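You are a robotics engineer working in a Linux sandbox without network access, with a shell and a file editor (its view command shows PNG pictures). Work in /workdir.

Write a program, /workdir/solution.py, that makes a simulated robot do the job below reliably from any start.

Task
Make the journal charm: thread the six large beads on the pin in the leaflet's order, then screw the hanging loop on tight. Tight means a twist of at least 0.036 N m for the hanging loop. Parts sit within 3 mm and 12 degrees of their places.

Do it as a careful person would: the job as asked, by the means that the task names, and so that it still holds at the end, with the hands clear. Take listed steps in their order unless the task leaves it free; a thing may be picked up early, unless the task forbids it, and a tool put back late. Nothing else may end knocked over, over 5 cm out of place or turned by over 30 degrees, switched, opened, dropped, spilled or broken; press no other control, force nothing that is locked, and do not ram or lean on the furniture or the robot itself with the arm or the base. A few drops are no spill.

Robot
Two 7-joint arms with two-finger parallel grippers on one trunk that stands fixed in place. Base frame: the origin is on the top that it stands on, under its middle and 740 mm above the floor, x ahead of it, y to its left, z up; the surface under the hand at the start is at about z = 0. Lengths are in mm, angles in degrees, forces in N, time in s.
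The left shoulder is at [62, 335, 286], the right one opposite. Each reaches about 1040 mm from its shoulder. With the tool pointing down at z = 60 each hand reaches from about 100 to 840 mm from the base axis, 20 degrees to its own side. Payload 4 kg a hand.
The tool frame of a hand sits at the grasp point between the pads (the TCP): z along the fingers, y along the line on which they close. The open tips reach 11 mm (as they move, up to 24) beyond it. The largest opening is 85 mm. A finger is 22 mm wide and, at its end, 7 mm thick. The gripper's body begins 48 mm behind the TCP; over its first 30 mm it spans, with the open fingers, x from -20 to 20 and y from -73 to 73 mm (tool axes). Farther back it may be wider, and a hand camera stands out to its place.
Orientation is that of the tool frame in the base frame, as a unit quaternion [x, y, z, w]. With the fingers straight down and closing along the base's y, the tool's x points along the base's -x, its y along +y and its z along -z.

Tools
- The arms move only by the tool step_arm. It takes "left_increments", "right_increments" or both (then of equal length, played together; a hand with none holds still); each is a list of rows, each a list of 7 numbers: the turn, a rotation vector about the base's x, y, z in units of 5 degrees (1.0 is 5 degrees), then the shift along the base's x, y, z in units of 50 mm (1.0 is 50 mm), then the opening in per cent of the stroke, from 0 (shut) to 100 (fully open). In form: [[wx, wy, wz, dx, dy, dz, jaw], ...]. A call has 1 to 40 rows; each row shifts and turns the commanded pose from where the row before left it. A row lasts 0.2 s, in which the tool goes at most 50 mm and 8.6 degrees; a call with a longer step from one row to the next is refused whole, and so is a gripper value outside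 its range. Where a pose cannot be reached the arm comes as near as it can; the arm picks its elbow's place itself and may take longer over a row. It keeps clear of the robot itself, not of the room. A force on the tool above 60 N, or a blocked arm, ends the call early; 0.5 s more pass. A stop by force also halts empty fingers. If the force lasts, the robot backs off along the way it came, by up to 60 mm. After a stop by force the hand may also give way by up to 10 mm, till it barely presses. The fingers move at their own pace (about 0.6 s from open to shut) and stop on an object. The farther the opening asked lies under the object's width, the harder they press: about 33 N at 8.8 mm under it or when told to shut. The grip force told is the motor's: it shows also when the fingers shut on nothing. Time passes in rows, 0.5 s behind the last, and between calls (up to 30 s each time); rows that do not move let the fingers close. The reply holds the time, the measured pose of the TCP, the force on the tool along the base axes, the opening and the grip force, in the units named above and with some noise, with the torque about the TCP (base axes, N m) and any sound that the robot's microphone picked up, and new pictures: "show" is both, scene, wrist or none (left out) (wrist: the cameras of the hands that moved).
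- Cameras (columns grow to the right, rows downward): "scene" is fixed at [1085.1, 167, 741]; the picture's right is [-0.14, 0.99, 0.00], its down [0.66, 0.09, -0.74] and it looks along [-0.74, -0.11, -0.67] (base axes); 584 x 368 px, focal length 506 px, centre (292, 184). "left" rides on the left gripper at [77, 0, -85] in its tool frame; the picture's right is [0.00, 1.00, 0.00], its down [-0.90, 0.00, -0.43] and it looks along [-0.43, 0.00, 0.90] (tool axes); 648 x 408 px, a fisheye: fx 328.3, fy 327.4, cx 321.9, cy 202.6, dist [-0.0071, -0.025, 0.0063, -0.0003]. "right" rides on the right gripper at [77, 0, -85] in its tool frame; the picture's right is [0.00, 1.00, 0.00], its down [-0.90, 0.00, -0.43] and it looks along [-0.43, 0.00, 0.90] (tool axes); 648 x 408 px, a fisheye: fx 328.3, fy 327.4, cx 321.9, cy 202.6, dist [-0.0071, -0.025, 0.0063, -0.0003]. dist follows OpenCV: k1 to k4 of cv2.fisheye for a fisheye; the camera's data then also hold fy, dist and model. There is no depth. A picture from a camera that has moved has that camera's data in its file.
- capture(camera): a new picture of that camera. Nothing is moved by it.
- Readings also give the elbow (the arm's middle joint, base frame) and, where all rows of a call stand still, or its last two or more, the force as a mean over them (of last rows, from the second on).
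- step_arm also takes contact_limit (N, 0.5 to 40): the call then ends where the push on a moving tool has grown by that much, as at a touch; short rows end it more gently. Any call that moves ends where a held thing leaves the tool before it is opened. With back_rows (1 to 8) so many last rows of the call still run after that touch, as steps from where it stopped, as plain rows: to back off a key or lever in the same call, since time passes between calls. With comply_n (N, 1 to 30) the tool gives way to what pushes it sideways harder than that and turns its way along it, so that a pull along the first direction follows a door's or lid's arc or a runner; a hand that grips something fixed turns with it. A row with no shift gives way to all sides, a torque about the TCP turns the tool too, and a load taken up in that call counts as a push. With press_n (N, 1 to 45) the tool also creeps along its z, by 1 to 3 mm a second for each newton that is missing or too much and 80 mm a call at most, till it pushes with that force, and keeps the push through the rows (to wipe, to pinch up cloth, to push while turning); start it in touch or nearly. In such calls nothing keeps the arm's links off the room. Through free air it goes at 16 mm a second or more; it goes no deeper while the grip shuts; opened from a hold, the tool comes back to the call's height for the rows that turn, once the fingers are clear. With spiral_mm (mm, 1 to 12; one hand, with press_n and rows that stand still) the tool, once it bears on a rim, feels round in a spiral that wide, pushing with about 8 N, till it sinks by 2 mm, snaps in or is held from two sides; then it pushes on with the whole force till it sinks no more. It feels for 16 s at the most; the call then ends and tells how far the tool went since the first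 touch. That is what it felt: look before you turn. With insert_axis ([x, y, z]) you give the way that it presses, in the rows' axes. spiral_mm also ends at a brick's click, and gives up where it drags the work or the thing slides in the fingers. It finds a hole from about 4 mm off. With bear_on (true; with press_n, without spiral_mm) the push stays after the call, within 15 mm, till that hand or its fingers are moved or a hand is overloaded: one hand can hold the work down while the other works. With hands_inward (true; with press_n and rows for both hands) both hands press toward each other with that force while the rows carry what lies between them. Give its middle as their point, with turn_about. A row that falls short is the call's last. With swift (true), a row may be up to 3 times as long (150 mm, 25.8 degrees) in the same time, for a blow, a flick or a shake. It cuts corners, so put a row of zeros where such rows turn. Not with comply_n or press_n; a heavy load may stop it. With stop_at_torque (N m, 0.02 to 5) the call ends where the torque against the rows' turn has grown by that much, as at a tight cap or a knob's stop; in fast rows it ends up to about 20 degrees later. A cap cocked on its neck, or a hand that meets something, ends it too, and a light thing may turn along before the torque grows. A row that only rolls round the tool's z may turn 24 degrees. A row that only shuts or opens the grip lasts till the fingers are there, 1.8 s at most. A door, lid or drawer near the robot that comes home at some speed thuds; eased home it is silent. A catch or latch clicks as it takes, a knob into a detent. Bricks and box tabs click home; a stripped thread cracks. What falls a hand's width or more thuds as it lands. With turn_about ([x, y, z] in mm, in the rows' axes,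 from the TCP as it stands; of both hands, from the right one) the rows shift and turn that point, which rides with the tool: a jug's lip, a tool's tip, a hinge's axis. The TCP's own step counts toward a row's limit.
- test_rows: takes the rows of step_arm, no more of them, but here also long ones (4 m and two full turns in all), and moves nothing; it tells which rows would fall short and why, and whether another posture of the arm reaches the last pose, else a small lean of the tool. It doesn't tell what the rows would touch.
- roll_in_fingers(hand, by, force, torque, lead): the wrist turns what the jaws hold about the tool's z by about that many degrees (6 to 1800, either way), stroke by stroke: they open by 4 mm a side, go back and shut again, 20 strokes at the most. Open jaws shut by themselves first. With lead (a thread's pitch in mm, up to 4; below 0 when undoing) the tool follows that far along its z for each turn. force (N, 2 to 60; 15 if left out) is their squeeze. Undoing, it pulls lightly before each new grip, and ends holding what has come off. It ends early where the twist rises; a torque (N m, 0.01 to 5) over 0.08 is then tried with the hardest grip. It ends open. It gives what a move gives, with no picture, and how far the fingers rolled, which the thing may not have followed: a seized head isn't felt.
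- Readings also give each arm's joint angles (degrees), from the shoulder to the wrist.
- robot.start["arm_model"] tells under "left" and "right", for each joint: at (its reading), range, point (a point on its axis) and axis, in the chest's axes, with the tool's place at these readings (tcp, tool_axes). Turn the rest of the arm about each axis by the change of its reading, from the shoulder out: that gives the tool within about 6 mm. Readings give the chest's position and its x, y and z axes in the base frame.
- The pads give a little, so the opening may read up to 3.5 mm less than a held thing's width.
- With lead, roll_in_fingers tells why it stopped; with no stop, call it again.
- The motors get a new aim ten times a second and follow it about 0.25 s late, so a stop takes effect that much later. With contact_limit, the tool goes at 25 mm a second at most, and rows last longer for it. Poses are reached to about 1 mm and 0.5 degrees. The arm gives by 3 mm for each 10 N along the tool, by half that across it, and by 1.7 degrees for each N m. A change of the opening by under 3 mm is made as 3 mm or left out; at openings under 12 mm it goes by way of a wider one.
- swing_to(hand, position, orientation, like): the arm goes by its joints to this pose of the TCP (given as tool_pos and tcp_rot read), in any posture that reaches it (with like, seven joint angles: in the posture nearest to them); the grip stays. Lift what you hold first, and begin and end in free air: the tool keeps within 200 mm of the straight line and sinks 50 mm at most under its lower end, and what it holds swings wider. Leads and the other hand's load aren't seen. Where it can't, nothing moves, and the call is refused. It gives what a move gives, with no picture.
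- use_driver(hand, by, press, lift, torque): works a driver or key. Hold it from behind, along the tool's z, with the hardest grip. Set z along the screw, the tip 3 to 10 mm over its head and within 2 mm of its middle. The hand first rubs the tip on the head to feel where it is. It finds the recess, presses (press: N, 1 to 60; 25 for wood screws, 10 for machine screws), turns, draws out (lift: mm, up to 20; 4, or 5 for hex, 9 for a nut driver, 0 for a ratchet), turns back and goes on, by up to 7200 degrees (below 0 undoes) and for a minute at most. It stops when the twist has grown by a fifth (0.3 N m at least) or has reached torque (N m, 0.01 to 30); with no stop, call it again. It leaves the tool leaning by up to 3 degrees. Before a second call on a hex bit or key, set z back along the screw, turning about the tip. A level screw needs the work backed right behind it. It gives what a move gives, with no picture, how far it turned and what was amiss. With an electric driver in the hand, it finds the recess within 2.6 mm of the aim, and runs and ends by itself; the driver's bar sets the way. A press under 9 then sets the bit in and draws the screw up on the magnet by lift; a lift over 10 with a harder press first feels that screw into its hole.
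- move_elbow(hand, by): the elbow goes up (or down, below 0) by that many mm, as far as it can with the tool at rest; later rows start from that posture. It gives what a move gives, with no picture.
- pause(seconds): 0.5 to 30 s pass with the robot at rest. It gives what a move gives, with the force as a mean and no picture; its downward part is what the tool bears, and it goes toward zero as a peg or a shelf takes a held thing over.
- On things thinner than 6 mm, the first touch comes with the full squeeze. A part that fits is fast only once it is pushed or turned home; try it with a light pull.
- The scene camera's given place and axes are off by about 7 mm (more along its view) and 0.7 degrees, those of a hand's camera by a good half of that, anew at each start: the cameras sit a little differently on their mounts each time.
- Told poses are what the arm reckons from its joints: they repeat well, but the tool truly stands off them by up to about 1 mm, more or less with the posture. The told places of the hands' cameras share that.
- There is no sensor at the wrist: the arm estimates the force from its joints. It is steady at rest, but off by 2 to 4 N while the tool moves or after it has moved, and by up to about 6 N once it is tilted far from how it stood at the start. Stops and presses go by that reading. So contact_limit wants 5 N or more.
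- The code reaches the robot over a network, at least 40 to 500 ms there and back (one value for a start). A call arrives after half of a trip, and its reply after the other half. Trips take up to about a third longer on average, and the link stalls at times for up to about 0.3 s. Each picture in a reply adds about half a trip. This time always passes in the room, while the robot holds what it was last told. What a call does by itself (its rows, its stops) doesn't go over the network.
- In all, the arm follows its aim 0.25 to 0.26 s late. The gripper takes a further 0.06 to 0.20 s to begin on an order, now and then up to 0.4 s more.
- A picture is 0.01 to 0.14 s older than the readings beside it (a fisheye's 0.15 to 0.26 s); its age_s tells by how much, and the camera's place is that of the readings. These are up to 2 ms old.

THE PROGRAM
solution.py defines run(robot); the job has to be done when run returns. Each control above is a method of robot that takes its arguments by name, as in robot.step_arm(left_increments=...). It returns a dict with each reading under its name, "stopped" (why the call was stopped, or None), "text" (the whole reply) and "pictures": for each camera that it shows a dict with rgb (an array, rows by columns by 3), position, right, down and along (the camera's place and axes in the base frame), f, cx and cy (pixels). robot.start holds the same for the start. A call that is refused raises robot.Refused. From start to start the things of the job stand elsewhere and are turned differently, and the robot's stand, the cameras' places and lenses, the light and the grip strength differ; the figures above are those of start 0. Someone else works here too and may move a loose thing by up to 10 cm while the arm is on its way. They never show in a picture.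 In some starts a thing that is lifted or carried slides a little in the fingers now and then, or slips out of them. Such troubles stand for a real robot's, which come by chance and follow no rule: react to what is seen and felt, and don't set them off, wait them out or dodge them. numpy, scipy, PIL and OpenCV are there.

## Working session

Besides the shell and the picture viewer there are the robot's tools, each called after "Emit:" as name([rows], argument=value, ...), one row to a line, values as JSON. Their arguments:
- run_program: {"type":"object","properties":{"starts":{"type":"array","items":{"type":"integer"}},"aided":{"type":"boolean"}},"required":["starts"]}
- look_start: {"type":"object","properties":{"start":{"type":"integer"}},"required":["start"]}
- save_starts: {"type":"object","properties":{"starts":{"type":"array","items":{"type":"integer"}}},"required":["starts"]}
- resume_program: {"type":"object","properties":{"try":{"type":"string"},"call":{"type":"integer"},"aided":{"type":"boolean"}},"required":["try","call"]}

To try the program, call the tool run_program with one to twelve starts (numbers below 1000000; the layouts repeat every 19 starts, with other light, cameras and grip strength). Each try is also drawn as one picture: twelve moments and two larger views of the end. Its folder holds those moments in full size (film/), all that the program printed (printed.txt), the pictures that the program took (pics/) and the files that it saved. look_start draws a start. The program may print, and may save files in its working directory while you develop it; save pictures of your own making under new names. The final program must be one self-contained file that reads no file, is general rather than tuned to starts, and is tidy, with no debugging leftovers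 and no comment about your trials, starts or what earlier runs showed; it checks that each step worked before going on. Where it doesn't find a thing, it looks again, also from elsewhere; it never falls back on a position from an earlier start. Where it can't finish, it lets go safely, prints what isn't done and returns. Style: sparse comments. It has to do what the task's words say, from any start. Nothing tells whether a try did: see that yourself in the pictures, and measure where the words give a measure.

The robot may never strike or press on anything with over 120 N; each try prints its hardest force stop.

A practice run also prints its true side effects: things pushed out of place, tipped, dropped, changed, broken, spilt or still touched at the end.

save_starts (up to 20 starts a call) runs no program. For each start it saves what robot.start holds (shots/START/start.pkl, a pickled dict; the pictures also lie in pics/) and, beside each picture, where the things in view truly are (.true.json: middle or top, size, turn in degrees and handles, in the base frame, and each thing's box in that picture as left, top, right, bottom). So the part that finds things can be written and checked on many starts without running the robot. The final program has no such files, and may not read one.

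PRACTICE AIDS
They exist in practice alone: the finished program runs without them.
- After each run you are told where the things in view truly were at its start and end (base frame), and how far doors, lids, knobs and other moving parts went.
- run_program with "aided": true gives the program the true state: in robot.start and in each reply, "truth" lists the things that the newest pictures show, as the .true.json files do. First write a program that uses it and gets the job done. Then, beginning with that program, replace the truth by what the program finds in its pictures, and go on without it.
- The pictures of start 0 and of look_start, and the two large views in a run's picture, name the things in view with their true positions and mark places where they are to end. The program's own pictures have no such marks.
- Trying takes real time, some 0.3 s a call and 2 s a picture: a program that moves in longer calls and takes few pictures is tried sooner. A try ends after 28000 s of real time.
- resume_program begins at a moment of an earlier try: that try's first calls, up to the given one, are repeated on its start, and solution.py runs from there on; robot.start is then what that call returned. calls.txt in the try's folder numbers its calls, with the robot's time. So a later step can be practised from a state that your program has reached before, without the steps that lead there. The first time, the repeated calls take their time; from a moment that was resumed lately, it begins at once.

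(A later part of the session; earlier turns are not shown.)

```bash
cd /workdir && ls && wc -l src/* && cat src/a_base.py src/b_room.py
```

```text
ba.py
cam0.py
col.py
col1.py
data.py
ex1.py
ex2.py
ex3.py
ex4.py
ex5.py
fing.py
fing2.py
geo.py
kin0.py
lib0.py
lib1.py
mont.py
pics
runs
shots
solution.py
src
start0
tcal.py
tcap.py
tclose.py
tpath.py
tplan.py
truth.py
tshape.py
tsurv.py
v1.py
v2.py
v3.py
v4.py
v5.py
v6.py
v7.py
v8.py
v9.py
  185 src/a_base.py
  271 src/b_room.py
  127 src/c_cam.py
  349 src/d_see.py
   93 src/e_arms.py
  444 src/f_job.py
 1469 total
"""Journal charm: thread six beads on the pin in the leaflet's order, then screw the loop on."""
import copy
import itertools
from dataclasses import dataclass, field
from functools import cached_property, partial

import cv2
import numpy as np
from scipy.optimize import linear_sum_assignment
from scipy.sparse.csgraph import dijkstra
from scipy.spatial.transform import Rotation

HANDS = ('right', 'left')
SIDE = {'right': 1, 'left': -1}
UP = np.array([0., 0., 1.])

UPPER_ARM, FOREARM, WRIST = 420.8, 314.3, 309.5
JOINT_MIN = np.array([-175, -126, -175, 2, -175, -117, -175.])
JOINT_MAX = np.array([175, 126, 175, 145, 175, 117, 175.])
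PARK = np.array([0, -20, 0, 80, 0, 110, 90.])
STROKE, PAD_HALF = 85., 11.
LENS_PLACE = np.array([77., 0., -85.])
LENS_AXES = Rotation.from_matrix([[0, -.9025, -.4307], [1, 0, 0], [0, -.4307, .9025]]).as_matrix()

PIN_TIP, PIN_COLLAR = 125., 41.
STAND_RADIUS, STAND_TOP = 40., 9.
COASTER_RADIUS, COASTER_TOP = 86.5, 6.
SHEET_HALF, SHEET_DEPTH, SHEET_TOP, SHEET_SLOPE = 210., 193., 265., np.radians(62)


@dataclass(frozen=True)
class Kind:
    name: str
    radius: float
    half: float     # half the length along the hole
    end: float      # radius of the end faces
    tint: tuple     # log(R/G), log(G/B) and log brightness, all against the table


BEADS = [Kind('black bead', 8., 4.5, 6.6, (.02, -.01, -1.1)),
         Kind('teal bead', 8.4, 7., 3.7, (-.95, -.02, -.4)),
         Kind('cream bead', 9.5, 8., 4.8, (.08, .15, .1)),
         Kind('red bead', 7.5, 7.5, 4.7, (1.1, .07, -.9)),
         Kind('blue bead', 6.5, 6., 5., (-.22, -.55, -.6)),
         Kind('yellow bead', 7.5, 6., 3.7, (.26, .86, -.3))]
LOOP = Kind('hanging loop', 6., 6., 5.5, (.23, .7, -.5))    # its cap; the ring stands on one end
RING_OFFSET, RING_RADIUS = 11.5, 4.5
HOLE_DEPTH = .7     # how far below the end face a hole looks darkest
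HOVER = 22.


@dataclass
class Thing:
    kind: Kind
    centre: np.ndarray
    axis: np.ndarray = field(default_factory=UP.copy)
    floor: float = 0.


@dataclass
class Grip:
    cost: float
    hand: str = None
    place: np.ndarray = None
    axes: np.ndarray = None
    flipped: bool = False
    width: float = 0.
    held: np.ndarray = None     # the thing's centre in the tool frame
    axis: np.ndarray = None     # the end that is to be on top, in the tool frame


class Trouble(Exception):
    """A step did not work out; the caller may try it again."""


# ---------------------------------------------------------------- geometry

def norm(v):
    return np.linalg.norm(v, axis=-1)


def unit(v):
    return v / (norm(v)[..., None] + 1e-12)


def vec(*parts):
    return np.stack(np.broadcast_arrays(*parts), -1).astype(float)


def grid(*axes):
    return np.stack(np.meshgrid(*axes, indexing='ij'), -1).reshape(-1, len(axes))


def heading(degrees):
    a = np.radians(degrees)
    return vec(np.cos(a), np.sin(a), 0)


def turn(axis, degrees):
    a = np.radians(degrees)
    j, k = (axis + 1) % 3, (axis + 2) % 3
    R = np.zeros(np.shape(a) + (3, 3))
    R[..., axis, axis] = 1
    R[..., j, j] = R[..., k, k] = np.cos(a)
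    R[..., k, j], R[..., j, k] = np.sin(a), -np.sin(a)
    return R


def apply(R, v):
    return np.einsum('...ij,...j->...i', R, v)


def attitude(yaw, pitch):
    """Fingers down, closing level; a positive pitch raises the camera's side."""
    return turn(2, yaw) @ np.diag([-1., 1., -1.]) @ turn(1, pitch)


def upright_pitch(axis):
    """The tool's pitch that stands an axis, given in the tool frame, upright."""
    return np.degrees(np.arctan2(axis[..., 0], -axis[..., 2]))


def angle_between(a, b):
    return np.degrees(np.arccos(min(1., abs(a @ b))))


def circle(count):
    return heading(np.arange(count) * 360 / count)


def extent(kind, cosines):
    """How far a thing reaches from its centre in directions with these cosines to its axis."""
    h = np.linspace(0, 1, 5)
    r = np.sqrt(kind.radius ** 2 - (kind.radius ** 2 - kind.end ** 2) * h ** 2)
    c = np.linspace(0, 1, 65)[:, None]
    return np.interp(abs(cosines), c[:, 0], (c * h * kind.half + np.sqrt(1 - c ** 2) * r).max(1))


def tip_reach(width):
    return np.interp(width, [0, 13, 21, 34, 47, 60, STROKE], [24.3, 24.3, 24.2, 23.3, 21.5, 19, 11])


def shoulder(hand):
    return np.array([60., -330. * SIDE[hand], 285.8])


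def forward(hand, q):
    """Elbow, wrist, tool place and tool axes at the joint angles q."""
    s = SIDE[hand]
    R = turn(2, s * q[..., 0]) @ turn(1, q[..., 1])
    elbow = shoulder(hand) + UPPER_ARM * R[..., 2]
    R = R @ turn(2, -s * q[..., 2]) @ turn(1, q[..., 3])
    wrist = elbow + FOREARM * R[..., 2]
    R = R @ turn(2, -s * q[..., 4]) @ turn(1, q[..., 5]) @ turn(2, 180 - s * q[..., 6])
    return elbow, wrist, wrist + WRIST * R[..., 2], R


def inverse(hand, p, R, flipped):
    """Elbow-up joint angles; `flipped` picks the wrist that bends the other way."""
    s = SIDE[hand]
    d = p - WRIST * R[..., 2] - shoulder(hand)
    cosine = (norm(d) ** 2 - UPPER_ARM ** 2 - FOREARM ** 2) / (2 * UPPER_ARM * FOREARM)
    bend = np.arccos(np.clip(cosine, -1, 1))
    lean = np.arctan2(norm(d[..., :2]), d[..., 2])
    lean = lean - np.arctan2(FOREARM * np.sin(bend), UPPER_ARM + FOREARM * np.cos(bend))
    q1, q2, q4 = np.degrees([np.arctan2(d[..., 1], d[..., 0]), lean, bend])
    M = np.swapaxes(turn(2, q1) @ turn(1, q2 + q4), -1, -2) @ R @ turn(2, 180)
    sign = np.where(flipped, -1, 1)
    q5 = np.degrees(np.arctan2(sign * M[..., 1, 2], sign * M[..., 0, 2]))
    q6 = np.degrees(np.arccos(np.clip(M[..., 2, 2], -1, 1))) * sign
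    q7 = np.degrees(np.arctan2(sign * M[..., 2, 1], -sign * M[..., 2, 0]))
    return vec(s * q1, q2, 0, q4, -s * q5, q6, -s * q7)


def joint_distance(a, b):
    return norm((a - b) * [1, 1, 1, 1, 1, 1, .3])


def joint_room(q):
    """Degrees left to the nearest limit; a stretched elbow counts as one."""
    room = np.minimum(q - JOINT_MIN, JOINT_MAX - q)
    room[..., 3] = np.minimum(2 * (JOINT_MAX[3] - q[..., 3]), q[..., 3] - 15)
    return room.min(-1)


# ---------------------------------------------------------------- planning

def hand_spheres(width):
    """Rows of x, y, z and radius in the tool frame."""
    tip, half = tip_reach(width), width / 2
    rows = [(0, 0, z, 46) for z in (-115, -155, -200, -250)]
    rows += [(77, 0, -92, 26), (45, 0, -108, 20), (0, 0, -66, 20)]
    for s in (-1, 1):
        rows += [(x, s * (half + y), tip - 1.5, 1.5) for x in (-9.5, 0, 9.5) for y in (1.5, 5.5)]
        rows += [(x, s * (half + 5), tip - 10, 5) for x in (-6.5, 6.5)]
        rows += [(x, s * (half + 8), tip - 24, 8) for x in (-5, 5)]
        rows += [(0, s * (half + 19), tip - 44, 17), (0, s * 50, -58, 23), (0, s * 30, -88, 34),
                 (55, s * 25, -175, 28)]
    return np.array(rows, float)


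def capsule_distance(points, a, b):
    a, b = np.asarray(a, np.float32), np.asarray(b, np.float32)
    d, along = points - a, b - a
    t = np.clip(d @ along / (along @ along), 0, 1)
    return norm(d - t[..., None] * along)


@dataclass
class Leaflet:
    foot: np.ndarray    # middle of the front edge
    facing: float       # degrees

    def face_point(self, across, up):
        front = heading(self.facing)
        slope = np.sin(SHEET_SLOPE) * UP - np.cos(SHEET_SLOPE) * front
        return self.foot + across[..., None] * np.cross(UP, front) + up[..., None] * slope

    def outline(self):
        across = np.linspace(-1, 1, 9) * (SHEET_HALF + 6)
        face = self.face_point(*grid(across, np.linspace(-8, 305, 5)).T)
        return np.vstack([face, face * [1, 1, 0]])

    def distance(self, points):
        front = heading(self.facing)
        d = points - self.foot
        ahead, z = d @ front, d[..., 2]
        return np.maximum.reduce([abs(d @ np.cross(UP, front)) - SHEET_HALF, z - SHEET_TOP,
                                  ahead * np.sin(SHEET_SLOPE) + z * np.cos(SHEET_SLOPE),
                                  ahead, -ahead - SHEET_DEPTH])

    def wall_distance(self, points):
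        back = -heading(90 * round(self.facing / 90))
        limit = max(self.foot @ back + SHEET_DEPTH - 10, 415)
        return limit - points @ back


class Room:
    """What is known to stand on the table, and collision-free motion among it."""

    def __init__(self):
        self.leaflet = None
        self.pin = None
        self.stack = []
        self.capped = False
        self.coasters = []
        self.things = {}
        self.clutter = []
        self.joints = {}
        self.dice = np.random.default_rng(0)

    def stack_top(self):
        return PIN_COLLAR + sum(2 * kind.half for kind in self.stack)

    def floor_at(self, point):
        if any(norm(point[:2] - c) < COASTER_RADIUS for c in self.coasters):
            return COASTER_TOP
        on_stand = self.pin is not None and norm(point[:2] - self.pin) < STAND_RADIUS
        return STAND_TOP if on_stand else 0.

    def posts(self, skip, floor):
        """Upright cylinders as (xy, radius, top)."""
        posts = [(c, COASTER_RADIUS + 1, COASTER_TOP) for c in self.coasters if floor < COASTER_TOP]
        posts += [(c[:2], 8, c[2] + 6) for c in self.clutter]
        for kind, thing in self.things.items():
            if kind is not skip:
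                size = 18 if kind is LOOP else kind.radius + 2
                posts.append((thing.centre[:2], size, thing.centre[2] + size))
        if self.pin is not None:
            posts += [(self.pin, STAND_RADIUS + 1, STAND_TOP), (self.pin, 22, 26),
                      (self.pin, 10, self.stack_top() - 1.5), (self.pin, 2, PIN_TIP)]
            if self.capped and skip is not LOOP:
                posts.append((self.pin, 8, PIN_TIP + 21))
        return posts

    def clearance(self, hand, q, width, skip=None, floor=-1., other_joints=PARK):
        """Least distances at each posture from the small things and from the large ones.

        The fingertips may come down to `floor` if one is given."""
        elbow, wrist, p, R = forward(hand, q)
        spheres = hand_spheres(width)
        t = np.linspace(0, 1, 6)[:, None]
        points = np.concatenate([
            p[:, None] + spheres[:, :3] @ np.swapaxes(R, 1, 2),
            elbow[:, None] + t * (wrist - elbow)[:, None],
            shoulder(hand) + t[2:5] * (elbow - shoulder(hand))[:, None]], 1).astype(np.float32)
        radii = np.r_[spheres[:, 3], np.full(9, 56)]
        z = points[..., 2]

        other = HANDS[hand == HANDS[0]]
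        elbow, wrist, p, R = forward(other, other_joints)
        capsules = [(shoulder(other) * [1, 1, 0], shoulder(other), 58), (shoulder(other), elbow, 62),
                    (elbow, wrist, 62), (wrist, p - 60 * R[:, 2], 95),
                    ((0, 0, 0), (0, 0, 50), 55), ((-80, 0, 95), (60, 0, 95), 38), ((0, 0, 100), (-170, 0, 900), 32)]
        large = [capsule_distance(points, a, b) - r for a, b, r in capsules]
        own = capsule_distance(points, shoulder(hand) * [1, 1, 0], shoulder(hand)) - 58
        large.append(np.where(np.arange(len(radii)) < len(spheres), own, np.inf))
        large.append(np.where(radii > 20, z, np.inf))
        if self.leaflet is None:
            large.append(np.where(points[..., 0] > 150, z - SHEET_TOP, np.inf))
            large += [points[..., 1] + 425, 720 - points[..., 0]]
        else:
            large += [self.leaflet.distance(points), self.leaflet.wall_distance(points)]
        small = [z + (0 if floor < 0 else 50)]
        for xy, radius, top in self.posts(skip, floor):
            out, over = norm(points[..., :2] - np.float32(xy)) - radius, z - top
            small.append(np.hypot(np.maximum(out, 0), np.maximum(over, 0)) + np.minimum(np.maximum(out, over), 0))
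        return np.array([(np.minimum.reduce(gaps) - radii).min(1) for gaps in (small, large)])

    def rate(self, hand, places, axes, width, margin, skip=None, floor=-1.):
        """Best posture and its cost for runs of poses: places (n, steps, 3), axes (n, 3, 3)."""
        q = inverse(hand, places[None], axes[None, :, None], np.array([False, True])[:, None, None])
        room = joint_room(q).min(-1)
        ok = (room > 5) & (abs(np.diff(q, axis=2)).max((2, 3), initial=0) < 50)
        small, large = gaps = np.full((2,) + ok.shape, -np.inf)
        if ok.any():
            gaps[:, ok] = self.clearance(hand, q[ok].reshape(-1, 7), width, skip, floor) \
                .reshape(2, -1, places.shape[1]).min(2)
        first = q[:, :, 0]
        cost = (.4 * np.maximum(25 - room, 0) + 2 * np.maximum(margin + 4 - small, 0) + .25 * np.maximum(45 - large, 0)
                + .2 * np.maximum(20 - abs(q[..., 5]).min(-1), 0) + .02 * abs(first[..., 4])
                + .025 * joint_distance(first, self.joints[hand]))
        cost[(small < margin) | (large < 8)] = np.inf
        best = cost.argmin(0), np.arange(len(places))
        return first[best], cost[best]

    def path(self, hand, goal, width):
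        """Postures to swing through, over or round whatever is in the way."""
        def gaps(q):
            return self.clearance(hand, q, width, other_joints=self.joints[HANDS[hand == HANDS[0]]]).min(0)

        def lifted(q):
            _, _, p, R = forward(hand, q)
            ways = inverse(hand, p + np.array([40, 90, 150, 230, 320])[:, None] * UP, R, q[5] < 0)
            return ways[joint_room(ways) > 2]

        def free(a, b):
            q = np.linspace(a, b, int(abs(b - a).max() / 1.2) + 2)
            near_ends = (gaps(ends) - 1 + .8 * joint_distance(q[:, None], ends)).min(1)
            return (gaps(q) >= np.minimum(margin, near_ends)).all()

        ends = np.array([self.joints[hand], goal])
        high = [(ends[:, 0].mean(), q2, 0, 90 - q2, 0, 90, ends[:, 6].mean()) for q2 in (15, -10)]
        plain = np.vstack([ends, lifted(ends[0]), lifted(goal), high])
        a, b = self.dice.choice(plain, (2, 300))
        more = a + self.dice.random((300, 1)) * (b - a) + self.dice.normal(0, (20, 15, 0, 15, 40, 30, 30), (300, 7))
        for margin, count in ((25, 0), (10, 0), (10, 300)):
            nodes = np.vstack([plain, more[(joint_room(more) > 5) & (gaps(more) > 25)]]) if count else plain
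            lengths, checked = 15 + joint_distance(nodes[:, None], nodes) ** 1.1, set()
            for _ in range(400):
                following = dijkstra(lengths, indices=1, return_predecessors=True)[1]
                if following[0] < 0:
                    break
                legs = [(0, following[0])]
                while legs[-1][1] != 1:
                    legs.append((legs[-1][1], following[legs[-1][1]]))
                blocked = next((leg for leg in legs if leg not in checked and not free(*nodes[list(leg)])), None)
                if blocked is None:
                    return [q for i, j in legs for q in np.linspace(
                        nodes[i], nodes[j], int(abs(nodes[j] - nodes[i])[:6].max() / 50) + 2)[1:]]
                checked.update(legs[:legs.index(blocked)])
                lengths[blocked] = lengths[blocked[::-1]] = np.inf
        raise Trouble('no free way for the %s arm' % hand)

    def viewpoint(self, target, distances, width, hands=HANDS, yaws=range(0, 360, 15), pitches=(0, 13, 25)):
        """A hand and posture from which the target is in the open part of the picture."""
        yaw, pitch, far = grid(yaws, pitches, distances).T
        R = attitude(yaw, pitch)
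        p = target - apply(R, LENS_PLACE + far[:, None] * unit(np.array([-.24, 0, 1])))
        found = []
        for hand in hands:
            q, cost = self.rate(hand, p[:, None], R, width, 18)
            cost += .15 * abs(far - distances[0]) + .05 * abs(pitch - pitches[0])
            if self.leaflet is not None:
                lens = p + R @ LENS_PLACE
                sight = target + np.linspace(0, 1, 12)[:, None, None] * (lens - target)
                cost += 30 * (self.leaflet.distance(sight).min(0) < 0)
            found.append((cost.min(), hand, q[cost.argmin()]))
        cost, hand, q = min(found, key=lambda f: f[0])
        if not np.isfinite(cost):
            raise Trouble('no place to look from')
        return hand, q

    def threading_poses(self, hand, kind, held, pitch, yaws=np.arange(0, 360, 15.)):
        """Postures and costs, by yaw, for a thing at `held` in the tool frame above the pin."""
        R = attitude(yaws, pitch)
        over = np.r_[self.pin, PIN_TIP + kind.half] - R @ held
        depth = 4 if kind is LOOP else 2 * kind.half + 4
        places = over[:, None] + np.array([[0, 0, HOVER], [0, 0, -depth]])
        return self.rate(hand, places, R, 2 * kind.radius + 8, .3, kind)

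    def resting_place(self, hand, grip, floor):
        """A posture above a clear spot of the table, where the gripped thing can be set down as it was taken."""
        spots = grid(np.arange(175, 626, 25), np.arange(-275, 276, 25), [0])
        clear = np.min([norm(spots[:, :2] - xy) - radius for xy, radius, _ in self.posts(None, 0)], 0)
        clear = np.minimum(clear, self.leaflet.distance(spots) / 2)
        bother = .4 * np.maximum(55 - clear, 0) + .04 * norm(spots[:, :2] - self.pin)
        chosen = np.argsort(bother)[:16]
        i, yaw = grid(chosen, np.arange(0, 360, 30)).T
        R = attitude(yaw, upright_pitch(grip.axes[2]))
        p = spots[i] + (grip.place[2] - floor) * UP
        q, cost = self.rate(hand, p[:, None] + np.array([60, 30, 0])[:, None] * UP, R, grip.width, .2, floor=0.)
        if not np.isfinite(cost).any():
            raise Trouble('no clear spot on the table')
        return q[(cost + bother[i]).argmin()]

    def grips(self, thing, hands=HANDS, thread=True):
        """The best way to take a thing so that it can then be held with its hole upright."""
        kind, upright = thing.kind, abs(thing.axis[2]) > np.cos(np.radians(4))
        if upright or not thread:
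            yaws = np.arange(0, 360, 7.5)
        else:
            yaws = np.degrees(np.arctan2(thing.axis[1], thing.axis[0])) + np.array([0, 180])
        yaw, pitch, slide, gap, lift = grid(yaws, (0, 15, -15, 30, -30), (0, 3, -3, 6, -6), (7, 3.5), (0, 5.5)).T
        R = attitude(yaw, pitch)
        sin, cos = np.sin(np.radians(pitch)), np.cos(np.radians(pitch))
        rise = thing.centre[2] - thing.floor - (1.2 + lift)
        if kind is LOOP and upright:
            rise -= 1.5
        # The centre lies `deep` behind the finger's end; a leaning finger holds it nearer to its low corner.
        inset = np.where(pitch == 0, PAD_HALF, np.minimum(rise / (abs(sin) + cos), PAD_HALF))
        x = np.where(pitch == 0, slide, -np.sign(pitch) * (PAD_HALF - inset))
        deep = (rise - inset * abs(sin)) / cos
        held = vec(x, 0, tip_reach(2 * kind.radius) - deep)
        p = thing.centre - apply(R, held)
        axis = apply(np.swapaxes(R, 1, 2), thing.axis)
        if kind is not LOOP:
            axis[abs(upright_pitch(axis) - 20) > 90] *= -1
        tilt = upright_pitch(axis) * thread
        base = .35 * abs(pitch) + .7 * abs(slide) + 2 * (gap < 5) + 8 * np.maximum(3.2 - deep, 0)
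        base += .25 * np.maximum(-tilt, 0) + 4 * (lift > 0)
        base[(deep < 1.2) | ((pitch != 0) & (slide != 0))] = np.inf
        best, later = Grip(np.inf), {}
        steps = np.array([0, 12, 35, 70])[:, None] * UP
        for level in np.unique(np.ceil(base[np.isfinite(base)] / 3)):
            if 3 * (level - 1) > best.cost:
                break
            for hand, opening in itertools.product(hands, (7, 3.5)):
                chosen = np.flatnonzero((np.ceil(base / 3) == level) & (gap == opening))
                if not len(chosen):
                    continue
                width = 2 * (kind.radius + opening)
                q, cost = self.rate(hand, p[chosen, None] + steps, R[chosen], width, .2, kind, thing.floor)
                cost += base[chosen]
                for n in np.argsort(cost):
                    i = chosen[n]
                    if cost[n] >= best.cost:
                        break
                    key = hand, *held[i], round(tilt[i] / 5)
                    if key not in later:
                        later[key] = self.threading_poses(hand, kind, held[i], tilt[i])[1].min() if thread else 0
                    if cost[n] + later[key] < best.cost:
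                        best = Grip(cost[n] + later[key], hand, p[i], R[i], q[n, 5] < 0, width, held[i], axis[i])
        return best
```

```bash
cd /workdir && cat src/c_cam.py src/d_see.py
```

```text
# ---------------------------------------------------------------- pictures

def sample(image, pixels):
    flat = np.asarray(pixels, np.float32).reshape(-1, 2)
    count = len(flat)
    flat = np.vstack([flat, np.zeros((-count % 512, 2), np.float32)]).reshape(-1, 512, 2)
    values = cv2.remap(image, flat[..., 0], flat[..., 1], cv2.INTER_LINEAR, borderMode=cv2.BORDER_REPLICATE)
    return values.reshape((-1,) + image.shape[2:])[:count].reshape(np.shape(pixels)[:-1] + image.shape[2:])


def blur(image, sigma):
    return cv2.GaussianBlur(image, (0, 0), sigma)


def climb(score, start, steps, rounds, span=2):
    """Maximise score(rows of parameters) on ever finer grids."""
    best = np.asarray(start, float)
    offsets = grid(*[np.arange(-span, span + 1)] * len(best)) * steps
    for _ in range(rounds):
        trials = best + offsets
        values = score(trials)
        best, offsets = trials[values.argmax()], offsets / 2
    return best, values.max()


@dataclass
class Camera:
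    shift: np.ndarray = field(default_factory=lambda: np.zeros(3))    # of the lens from its told place
    white: np.ndarray = field(default_factory=lambda: np.ones(3))


class View:
    """A hand camera's picture, with the pose of the tool that carried it."""

    def __init__(self, picture, tool, width, camera):
        self.rgb = np.asarray(picture['rgb'], np.float32)
        self.axes = Rotation.from_matrix(np.column_stack([picture[k] for k in ('right', 'down', 'along')])).as_matrix()
        self.tool, self.tool_axes, self.width = tool, self.axes @ LENS_AXES.T, width
        self.camera = camera
        self.focal = np.array([picture['f'], picture.get('fy', picture['f'])])
        self.middle = np.array([picture['cx'], picture['cy']])
        self.bend = np.r_[picture['dist'][::-1], 1]

    @property
    def lens(self):
        return self.to_base(LENS_PLACE + self.camera.shift)

    def to_base(self, points):
        return self.tool + points @ self.tool_axes.T

    def to_tool(self, points):
        return (points - self.tool) @ self.tool_axes

    def from_tool(self):
        """The same view with the tool frame as its world."""
        view = copy.copy(self)
        view.tool, view.tool_axes, view.axes = np.zeros(3), np.eye(3), LENS_AXES
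        return view

    def project(self, points):
        v = (points - self.lens) @ self.axes
        off = norm(v[..., :2]) + 1e-9
        angle = np.minimum(np.arctan2(off, v[..., 2]), 1.4)
        return v[..., :2] * (angle * np.polyval(self.bend, angle ** 2) / off)[..., None] * self.focal + self.middle

    def blank(self, mask, points):
        cv2.fillConvexPoly(mask, cv2.convexHull(np.round(self.project(points)).astype(np.int32)), 0)

    @cached_property
    def tint(self):
        """log(R/G), log(G/B) and log brightness, with the table as the neutral colour."""
        logs = np.log(blur(self.rgb, .7) / np.float32(self.camera.white) + 8)
        return logs @ np.float32([[1, 0, 1 / 3], [-1, 1, 1 / 3], [0, -1, 1 / 3]])

    @cached_property
    def open(self):
        """1 where the picture shows the room, 0 on the gripper and at the rim."""
        mask = np.zeros(self.rgb.shape[:2], np.uint8)
        cv2.circle(mask, tuple(int(c) for c in self.middle), 325, 1, -1)
        cv2.rectangle(mask, (0, 0), mask.shape[::-1], 0, 4)
        tip, half = tip_reach(self.width), self.width / 2
        parts = (grid((-11.5, 11.5), (half - .4, half + 8), (tip - 38, tip + .5)),
                 grid((-8, 8), (half + 4, half + 17), (tip - 38, tip - 11)),
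                 np.vstack([grid((-14, 14), (half + 2, half + 33), (tip - 36,)),
                            grid((-20, 20), (half + 2, 12), (-50,)), grid((-20, 16), (12, 76), (-72,))]),
                 grid((-20, 30), (0, 45), (-58, -80)))
        for part, s in itertools.product(parts, (-1, 1)):
            self.blank(mask, self.to_base(part * [1, s, 1]))
        return mask.astype(np.float32)


def finger_outline(width):
    """Points on the fingers' edges in the tool frame, each edge's direction and its outward side."""
    tip, half = tip_reach(width) - .25, width / 2 - .27
    rows = []
    for s in (-1, 1):
        rows += [[(x, s * half, tip), (1, 0, 0), (0, 0, 1)] for x in np.linspace(-6, 6, 7)]
        rows += [[(-10.45, s * half, tip - z), (0, 0, 1), (-1, 0, 0)] for z in np.linspace(6, 32, 10)]
        rows += [[(10.45, s * (half + y), tip - 2), (0, 1, 0), (0, 0, 1)] for y in range(1, 6)]
    return np.array(rows, float).swapaxes(0, 1)


def calibrate(views):
    """Find the camera's true place from the fingers' outline, and its colour cast from the table."""
    camera, first = views[0].camera, views[0]
    points, along, outward = finger_outline(first.width)
    points, along, outward = (first.project(first.to_base(points + d)) for d in (0, .1 * along, .1 * outward))
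    normals = unit((along - points)[:, ::-1] * [1, -1])
    normals *= np.sign(((outward - points) * normals).sum(1))[:, None]
    greys = [blur(view.rgb.mean(2), .8) for view in views]
    outline = finger_outline(first.width)[0]

    def sharpness(shifts, reach):
        pixels = first.project(first.to_base(outline - (shifts @ LENS_AXES.T)[:, None]))
        steps = [sample(grey, pixels + reach * normals) - sample(grey, pixels - reach * normals) for grey in greys]
        return sum(np.tanh(step / 60).mean(1) for step in steps)

    rough, _ = climb(lambda s: sharpness(s, 2.5), np.zeros(3), (.8, .8, 1), 1, 16)
    fine, _ = climb(lambda s: sharpness(s, .8), rough, (.3, .3, .8), 4, 4)
    camera.shift = camera.shift + LENS_AXES @ fine

    table = grid(np.arange(200, 700, 8), np.arange(-180, 260, 8), [0])
    colours = np.vstack([sample(view.rgb, pixels)[sample(view.open, pixels) > .9]
                         for view in views for pixels in [view.project(table)]])
    colours = (colours + 1) / (colours + 1).mean(1, keepdims=True)
    camera.white = np.median(colours, 0)
    camera.white = np.median(colours[norm(colours - camera.white) < .1], 0)
# ---------------------------------------------------------------- finding things

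WEIGHTS = np.float32([1, 1, .35])
CORK = np.float32([.26, .31, -.36])
GOLD_DISC = (161., 68.)
STEP_ICONS = np.array([(-54, 262), (26, 262), (106, 262), (186, 262), (-134, 129), (-54, 129)], float)


def band(inner, outer, step):
    """A filter that averages over a ring, or over a disc if `inner` is below 0."""
    span = np.arange(-int(outer / step) - 1, int(outer / step) + 2) * step
    r = np.hypot(span, span[:, None])
    kernel = np.clip((outer - r) / step + .5, 0, 1) * np.clip((r - inner) / step + .5, 0, 1)
    return np.float32(kernel / kernel.sum())


def background(tint, size):
    coded = np.clip(tint * [100, 100, 50] + [128.5, 128.5, -50], 0, 255).astype(np.uint8)
    return np.float32((cv2.medianBlur(coded, size) - [128, 128, -50]) / [100, 100, 50])


def likeness(tint, ground, kind):
    """How far each colour has gone from that of the ground toward the kind's: about 0 to 1."""
    cork = np.clip(ground[..., :1] / CORK[0], 0, 1)
    wanted = (np.float32(kind.tint) - cork * CORK) * WEIGHTS
    change, size = (tint - ground) * WEIGHTS, norm(wanted)
    along = (change * wanted).sum(-1) / size
    aside = np.maximum((change ** 2).sum(-1) - along ** 2, 0)
    part = np.clip(along / size, 0, None)
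    return np.minimum(1.4 * part, 1) * np.exp(-aside / 2 / (.05 + .25 * size * np.minimum(part, 1)) ** 2) \
        * np.clip(3.2 - part, 0, 1)


class Chart:
    """Views laid onto a level plane."""

    def __init__(self, views, room, middle, reach, step, height):
        self.step = step
        x, y = (c + np.arange(-reach, reach + step, step) for c in middle[:2])
        self.points = vec(x[:, None], y, height)
        self.layers = []
        for view in views:
            mask = view.open.copy()
            view.blank(mask, np.vstack([[-25, 0, z] + 85 * circle(12) for z in (0, 135)]))
            if room.leaflet is not None:
                view.blank(mask, room.leaflet.outline())
            if room.pin is not None:
                base = np.r_[room.pin, 0]
                view.blank(mask, np.vstack([base + (STAND_RADIUS + 2) * circle(24) + z * UP for z in (0, STAND_TOP)]))
                view.blank(mask, np.vstack([base + 13 * circle(12) + z * UP for z in (10, PIN_TIP + 5)]))
            pixels = view.project(self.points)
            sight = view.lens - self.points
            weight = sample(mask, pixels) * np.clip(unit(sight)[..., 2] - .45, 0, None) * (300 / norm(sight)) ** 2
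            if room.leaflet is not None:
                weight *= room.leaflet.wall_distance(self.points) > 40
            self.layers.append((sample(view.tint, pixels), np.float32(weight)))

    def fuse(self, scores, margin):
        """The weighted mean of one score map a view; views count where they see `margin` all round."""
        kernel = np.uint8(band(-9, margin, self.step) > 0)
        weights = [cv2.erode(weight, kernel) for _, weight in self.layers]
        return sum(s * w for s, w in zip(scores, weights)) / (sum(weights) + .004)

    def peaks(self, score, least, spacing, count):
        score, found = score.copy(), []
        while len(found) < count and score.max() > least:
            at = np.unravel_index(score.argmax(), score.shape)
            found.append((score[at], self.points[at]))
            score[norm(self.points - self.points[at]) < spacing] = 0
        return found

    def discs(self, feature, radius, least, count):
        """Places where the feature is high within the radius and low just outside it."""
        def mean(kernel):
            return cv2.filter2D(total, -1, kernel) / (cv2.filter2D(seen, -1, kernel) + .01)

        seen = sum(weight for _, weight in self.layers)
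        total = sum(feature(tint) * weight for tint, weight in self.layers) / (seen + 1e-6) * (seen > 0)
        seen = np.float32(seen > 0)
        score = mean(band(.7 * radius, radius, self.step)) - mean(band(radius, 1.25 * radius, self.step))
        score *= cv2.filter2D(seen, -1, band(0, radius, self.step)) > .4
        return [point for _, point in self.peaks(score, least, 1.5 * radius, count)]

    def parts(self, kinds):
        """For each kind, the likely places as (score, point), the best first."""
        grounds = [background(tint, int(22 / self.step) * 2 + 1) for tint, _ in self.layers]
        found = {}
        for kind in kinds:
            kernel = band(-9, kind.radius, self.step)
            around = band(kind.radius + 3, kind.radius + 7, self.step)
            maps = [likeness(tint, ground, kind) for (tint, _), ground in zip(self.layers, grounds)]
            scores = [cv2.filter2D(m, -1, kernel) - cv2.filter2D(m, -1, around) for m in maps]
            found[kind] = self.peaks(self.fuse(scores, kind.radius), .15, 14, 4)
        return found


def sheet_match(views, poses):
    """How well the print shows for rows of foot x, foot y and facing."""
    cells = -160 + 80 * np.arange(5.)
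    inked = np.vstack([STEP_ICONS, grid(cells - 31, [262]), grid(cells[:3] - 31, [129]), grid(cells[1:], [210]),
                       grid(cells[:2], [77]), grid([80], np.arange(25, 120, 15)), GOLD_DISC + 29 * circle(8)[:, :2]])
    blank = np.vstack([grid(cells[:4] - 22, (30, 90)), grid(cells[:4] + 22, (30, 90)), grid(cells - 22, (170, 225)),
                       grid(cells + 22, (170, 225)), grid([130, 192], (20, 115)), grid([-203, 204], (20, 140, 280))])
    sheet = Leaflet(vec(poses[:, :1], poses[:, 1:2], 0), poses[:, 2:])
    total = count = 0
    for view in views:
        means = []
        for spots in (blank, inked):
            pixels = view.project(sheet.face_point(*spots.T))
            seen, light = sample(view.open, pixels), sample(view.tint, pixels)[..., 2]
            mean = (seen * light).sum(1) / (seen.sum(1) + 1e-6)
            means.append((mean, (seen * abs(light - mean[:, None])).sum(1) / (seen.sum(1) + 1e-6), seen.sum(1)))
        (paper, spread, a), (ink, _, b) = means
        total, count = total + (paper - ink - 2 * spread) * np.minimum(a, b), count + np.minimum(a, b)
    return total / (count + 8)


def fit_leaflet(views, pose):
    pose, match = climb(lambda poses: sheet_match(views, poses), pose, (3, 3, 1.2), 3, 3)
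    return Leaflet(np.r_[pose[:2], 0], pose[2]) if match > .2 else None


def find_leaflet(views, room):
    """The picture of the gold cap anchors the sheet; the rest of the print tells how it is turned."""
    chart = Chart(views, room, (400, 0), 520, 5, GOLD_DISC[1] * np.sin(SHEET_SLOPE))
    gold = chart.fuse([blur(tint[..., 1], 2.2) for tint, _ in chart.layers], 10)
    facings = np.arange(0, 360, 2.)
    for _, point in chart.peaks(gold, .45, 80, 3):
        feet = point - Leaflet(np.zeros(3), facings).face_point(*np.array(GOLD_DISC))
        poses = np.c_[feet[:, :2], facings]
        leaflet = fit_leaflet(views, poses[sheet_match(views, poses).argmax()])
        if leaflet:
            return leaflet


def read_order(view, leaflet):
    """The beads as the icons of the steps show them, or None if they can't be told."""
    leaflet = fit_leaflet([view], np.r_[leaflet.foot[:2], leaflet.facing])
    if leaflet is None:
        return None

    def colours(offsets):
        spots = STEP_ICONS[:, None] + offsets
        return np.median(sample(view.tint, view.project(leaflet.face_point(spots[..., 0], spots[..., 1]))), 1)

    icons = colours(grid((-4, 0, 4), (-4, 0, 4))) - colours(grid((-6, 0, 6), (-24, -32)))
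    misfit = norm((icons[:, None] - [kind.tint for kind in BEADS]) * WEIGHTS)
    steps, chosen = linear_sum_assignment(misfit ** 2)
    return [BEADS[i] for i in chosen] if misfit[steps, chosen].max() < .6 else None


def find_stand(views, room):
    def dark(tint):
        level = cv2.resize(background(tint[::4, ::4], 25), tint.shape[1::-1])[..., 2]
        return np.clip((level - tint[..., 2]) / .5, 0, 1) * (norm(tint[..., :2]) < .25)

    found = Chart(views, room, (400, 0), 400, 2, STAND_TOP).discs(dark, STAND_RADIUS, .45, 1)
    return found[0][:2] if found else None


def find_coasters(views, room, middle, reach):
    def cork(tint):
        return np.exp(-(norm(tint[..., :2] - CORK[:2]) / .2) ** 2)

    return [p[:2] for p in Chart(views, room, middle, reach, 2, COASTER_TOP).discs(cork, COASTER_RADIUS, .55, 4)]


# ---------------------------------------------------------------- measuring

def square_to(axes):
    first = unit(np.cross(axes, [.28, .96, .013]))
    return first, np.cross(axes, first)


def spread_axes(limit, step):
    """Directions up to `limit` degrees from upright."""
    rings = [(t, max(1, round(360 * np.sin(np.radians(t)) / step))) for t in np.arange(0, limit + 1, step)]
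    return np.vstack([np.cos(np.radians(t)) * UP + np.sin(np.radians(t)) * circle(n) for t, n in rings])


class Patch:
    """A thing's surroundings as one view shows them, square to the line of sight."""
    STEP, HALF = .4, 70
    RAYS = circle(32)[:, :2]

    def __init__(self, view, kind, point):
        self.kind, self.lens, self.far = kind, view.lens, norm(point - view.lens)
        self.sight = unit(point - self.lens)
        self.plane = np.array(square_to(self.sight))
        span = np.arange(-self.HALF, self.HALF + 1) * self.STEP
        pixels = view.project(point + vec(span, span[:, None]) @ self.plane)
        tint = sample(view.tint, pixels)
        self.open = blur(sample(view.open, pixels), 1) ** 4
        dy, dx = np.gradient(blur(tint * WEIGHTS, .7), self.STEP, axis=(0, 1))
        self.edges = np.dstack([(dx * dx).sum(2), 2 * (dx * dy).sum(2), (dy * dy).sum(2), self.open])
        self.light = np.ascontiguousarray(tint[..., 2])
        ground = background(tint, 111)
        self.like = blur(np.float32(likeness(tint, ground, kind)), 1)
        self.brass = np.clip((tint - ground)[..., 1] / .25, 0, 1)

    def pixel(self, points):
        d = points - self.lens
        return d @ self.plane.T * (self.far / self.STEP / (d @ self.sight))[..., None] + self.HALF

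    def outline(self, centres, axes):
        """The strength of the edges along the silhouette, and how much more of the kind's colour lies inside."""
        reach = extent(self.kind, axes @ (self.RAYS @ self.plane).T) - .35
        sides = (np.arange(32)[:, None] + np.arange(-5, 6)) % 32
        radii = reach[..., sides] / np.cos(np.arange(-5, 6) * np.pi / 16)
        normals = self.RAYS[sides[np.arange(32), radii.argmin(-1)]]
        scale = self.far / self.STEP / ((centres - self.lens) @ self.sight)
        pixels = self.pixel(centres)[..., None, :] + (scale[..., None] * radii.min(-1))[..., None] * self.RAYS
        (xx, xy, yy, seen), (nx, ny) = np.moveaxis(sample(self.edges, pixels), -1, 0), np.moveaxis(normals, -1, 0)
        strength = np.log1p(np.sqrt(np.maximum(xx * nx * nx + xy * nx * ny + yy * ny * ny, 0)) / .04)
        colour = sample(self.like, pixels - 3.5 * normals) - sample(self.like, pixels + 3.5 * normals)
        return [(term * seen).sum(-1) / (seen.sum(-1) + 2) for term in (strength, colour)]

    def hole(self, centres, axes):
        """How much darker the near end's hole is than the face round it."""
        facing = -axes @ self.sight
        ends = centres + ((self.kind.half - HOLE_DEPTH) * np.sign(facing))[..., None] * axes
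        rim = 3 * circle(8)[:, :2] @ np.stack(square_to(axes), -2)
        around = np.sort(sample(self.light, self.pixel(ends[..., None, :] + rim)), -1)[..., :4].mean(-1)
        middle = self.pixel(ends)
        shown = np.clip((abs(facing) - .2) / .25, 0, 1) * sample(self.open, middle)
        if self.kind is LOOP:
            shown = shown * (facing < 0)
        contrast = around - sample(self.light, middle)
        return np.maximum(contrast / (abs(contrast) + .35), -.5 * facing ** 4) * shown

    def ring(self, centres, axes):
        """How much of the loop's ring shows beside its cap, at whatever roll fits best."""
        across = circle(8)[:4, :2] @ np.stack(square_to(axes), -2)
        along, aside = RING_RADIUS * circle(12)[:, :2].T
        offsets = (RING_OFFSET + along)[:, None] * axes[..., None, None, :] + aside[:, None] * across[..., None, :]
        flat = offsets @ self.plane.T
        beside = norm(flat) > extent(LOOP, (unit(flat) @ self.plane * axes[..., None, None, :]).sum(-1)) + .7
        pixels = self.pixel(centres[..., None, None, :] + offsets)
        return ((2 * sample(self.brass, pixels) - .8) * sample(self.open, pixels) * beside).mean(-1).max(-1)

    def mark(self, centres, axes):
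        """The evidence for the axis: a bead's hole, or the loop's ring."""
        hole = self.hole(centres, axes)
        return self.ring(centres, axes) + .3 * hole if self.kind is LOOP else hole

    def match(self, centres, axes):
        strength, colour = self.outline(centres, axes)
        return strength + colour + .8 * self.mark(centres, axes)


def resting(kind, places, axes):
    """Centres of a thing that rests on these points."""
    return places + extent(kind, axes[..., 2])[..., None] * UP


def find_axis(views, kind, point):
    """The axis of a thing that rests near the point, and how plainly it shows in the better views."""
    patches = [Patch(view, kind, point + kind.half * UP) for view in views]
    axes, spots = spread_axes(100 if kind is LOOP else 90, 10), [point] * len(views)
    for step, span in ((1., 4), (.35, 3)):
        offsets = step * grid(*[np.arange(-span, span + 1)] * 2, [0])
        scores = np.array([patch.match(resting(kind, spot + offsets, axes[:, None]), axes[:, None])
                           for patch, spot in zip(patches, spots)])
        leaning = np.minimum(abs(axes[:, 2] * norm(axes[:, :2])), .3)
        best = (scores.max(2).mean(0) - (1. if kind is LOOP else .15) * leaning).argmax()
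        axis, spots = axes[best], spots + offsets[scores[:, best].argmax(1)]
        axes = unit(axis + .05 * grid(*[np.arange(-3, 4)] * 2) @ np.array(square_to(axis)))
    marks = sorted(patch.mark(resting(kind, spot, axis), axis) for patch, spot in zip(patches, spots))
    if axis[2] > np.cos(np.radians(15)):
        axis = UP.copy()
    elif abs(axis[2]) < np.sin(np.radians(12)):
        axis = unit(axis * [1, 1, 0])
    return axis, np.mean(marks[-2:])


def find_centre(views, kind, point, axis):
    """The centre, at the height of the given one, and how well the kind's colour fills the outline there."""
    def match(shifts):
        return sum(patch.match(point + vec(*shifts.T, 0), axis) for patch in patches)

    patches = [Patch(view, kind, point) for view in views]
    shift, _ = climb(match, np.zeros(2), (.6, .6), 1, 8)
    shift, fit = climb(match, shift, (.3, .3), 3)
    centre = point + np.r_[shift, 0]
    return centre, np.mean([patch.outline(centre, axis)[1] for patch in patches]), fit / len(views)


def find_in_hand(views, kind, held, axis):
    """Centre and axis of the gripped thing in the tool frame.

    A slide along the line of sight can't be seen; one along the thing's axis is taken as the likeliest."""
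    patches = [Patch(view.from_tool(), kind, held) for view in views]
    seen, level = unit(np.cross(patches[0].sight, [0, 1, 0])), unit(axis * [1, 0, 1])
    slide = seen + 4 * (seen @ level) * level
    across = np.array([slide / (slide @ seen), [0, 1, 0]])
    turns, best = np.array(square_to(axis)), np.zeros(4)
    for step, spans in ((1., (8, 1, 4)), (.35, (3, 2, 2))):
        shifts = best[:2] + step * grid(*[np.arange(-n, n + 1) for n in spans[:2]])
        leans = best[2:] + .2 * step * grid(*[np.arange(-spans[2], spans[2] + 1)] * 2)
        scores = sum(p.match(held + shifts @ across, unit(axis + leans @ turns)[:, None]) for p in patches)
        scores = scores / len(patches) - .8 * norm(leans)[:, None] - .05 * norm(shifts)
        lean, shift = np.unravel_index(scores.argmax(), scores.shape)
        best = np.r_[shifts[shift], leans[lean]]
    centre, leaning = held + best[0] * across[0], unit(axis + best[2:] @ turns)
    plain = np.mean([patch.mark(centre + best[1] * across[1], leaning) for patch in patches]) > .5
    return centre, leaning if plain and angle_between(leaning, axis) > 9 else axis


def find_pin(views, room, doubt):
    """The pin's place from its bare length and the top bead, or None; `doubt` is how far off it may be."""
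    def shaft(places):
        points, strengths = vec(places[:, :1], places[:, 1:], heights), []
        for view in views:
            side = 2.4 * unit(np.cross(UP, points - view.lens))
            pixels = view.project(np.array([points, points - side, points + side]))
            middle, *sides = sample(view.tint, pixels) * WEIGHTS
            seen = sample(view.open, pixels).min(0)
            strengths.append((np.log1p(norm(sides - middle).min(0) / .1) * seen).sum(1) / (seen.sum(1) + 2))
        return np.mean(strengths, 0)

    def match(places):
        bead = [sum(patch.outline(vec(*places.T, level), UP)) for patch in patches]
        return bare * shaft(places) + (1 - bare) * np.mean(bead or [0], 0) / 2

    heights = np.linspace(room.stack_top() + 3, PIN_TIP - 1.5, 12)
    bare = np.clip((PIN_TIP - room.stack_top()) / 30, .3, 1)
    patches = []
    if bare < 1:
        level = room.stack_top() - room.stack[-1].half
        patches = [Patch(view, room.stack[-1], np.r_[room.pin, level]) for view in views]
    place, _ = climb(lambda p: match(p) - .03 * (norm(p - room.pin) / doubt) ** 2, room.pin, (.4, .4), 1, 25)
    place, fit = climb(lambda p: match(p) - .03 * (norm(p - room.pin) / doubt) ** 2, place, (.2, .2), 2)
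    return place, fit


def colour_at(view, kind, centre):
    """The share of the kind's colour where such a thing would be."""
    ground = np.float32([0, 0, np.median(view.tint[..., 2][view.open > 0])])
    offsets = np.vstack([r * kind.radius * circle(12)[:, :2] for r in (.4, .55, .7)])
    pixels = view.project(centre + offsets @ np.array(square_to(unit(centre - view.lens))))
    seen = sample(view.open, pixels)
    return (likeness(sample(view.tint, pixels), ground, kind) * seen).sum() / (seen.sum() + 2)


def shows(view, kind, centre):
    """Whether the thing is to be seen upright at about this place."""
    if kind is not LOOP:
        return colour_at(view, kind, centre) > .45
    return colour_at(view, kind, centre + 5 * UP) > .5
```

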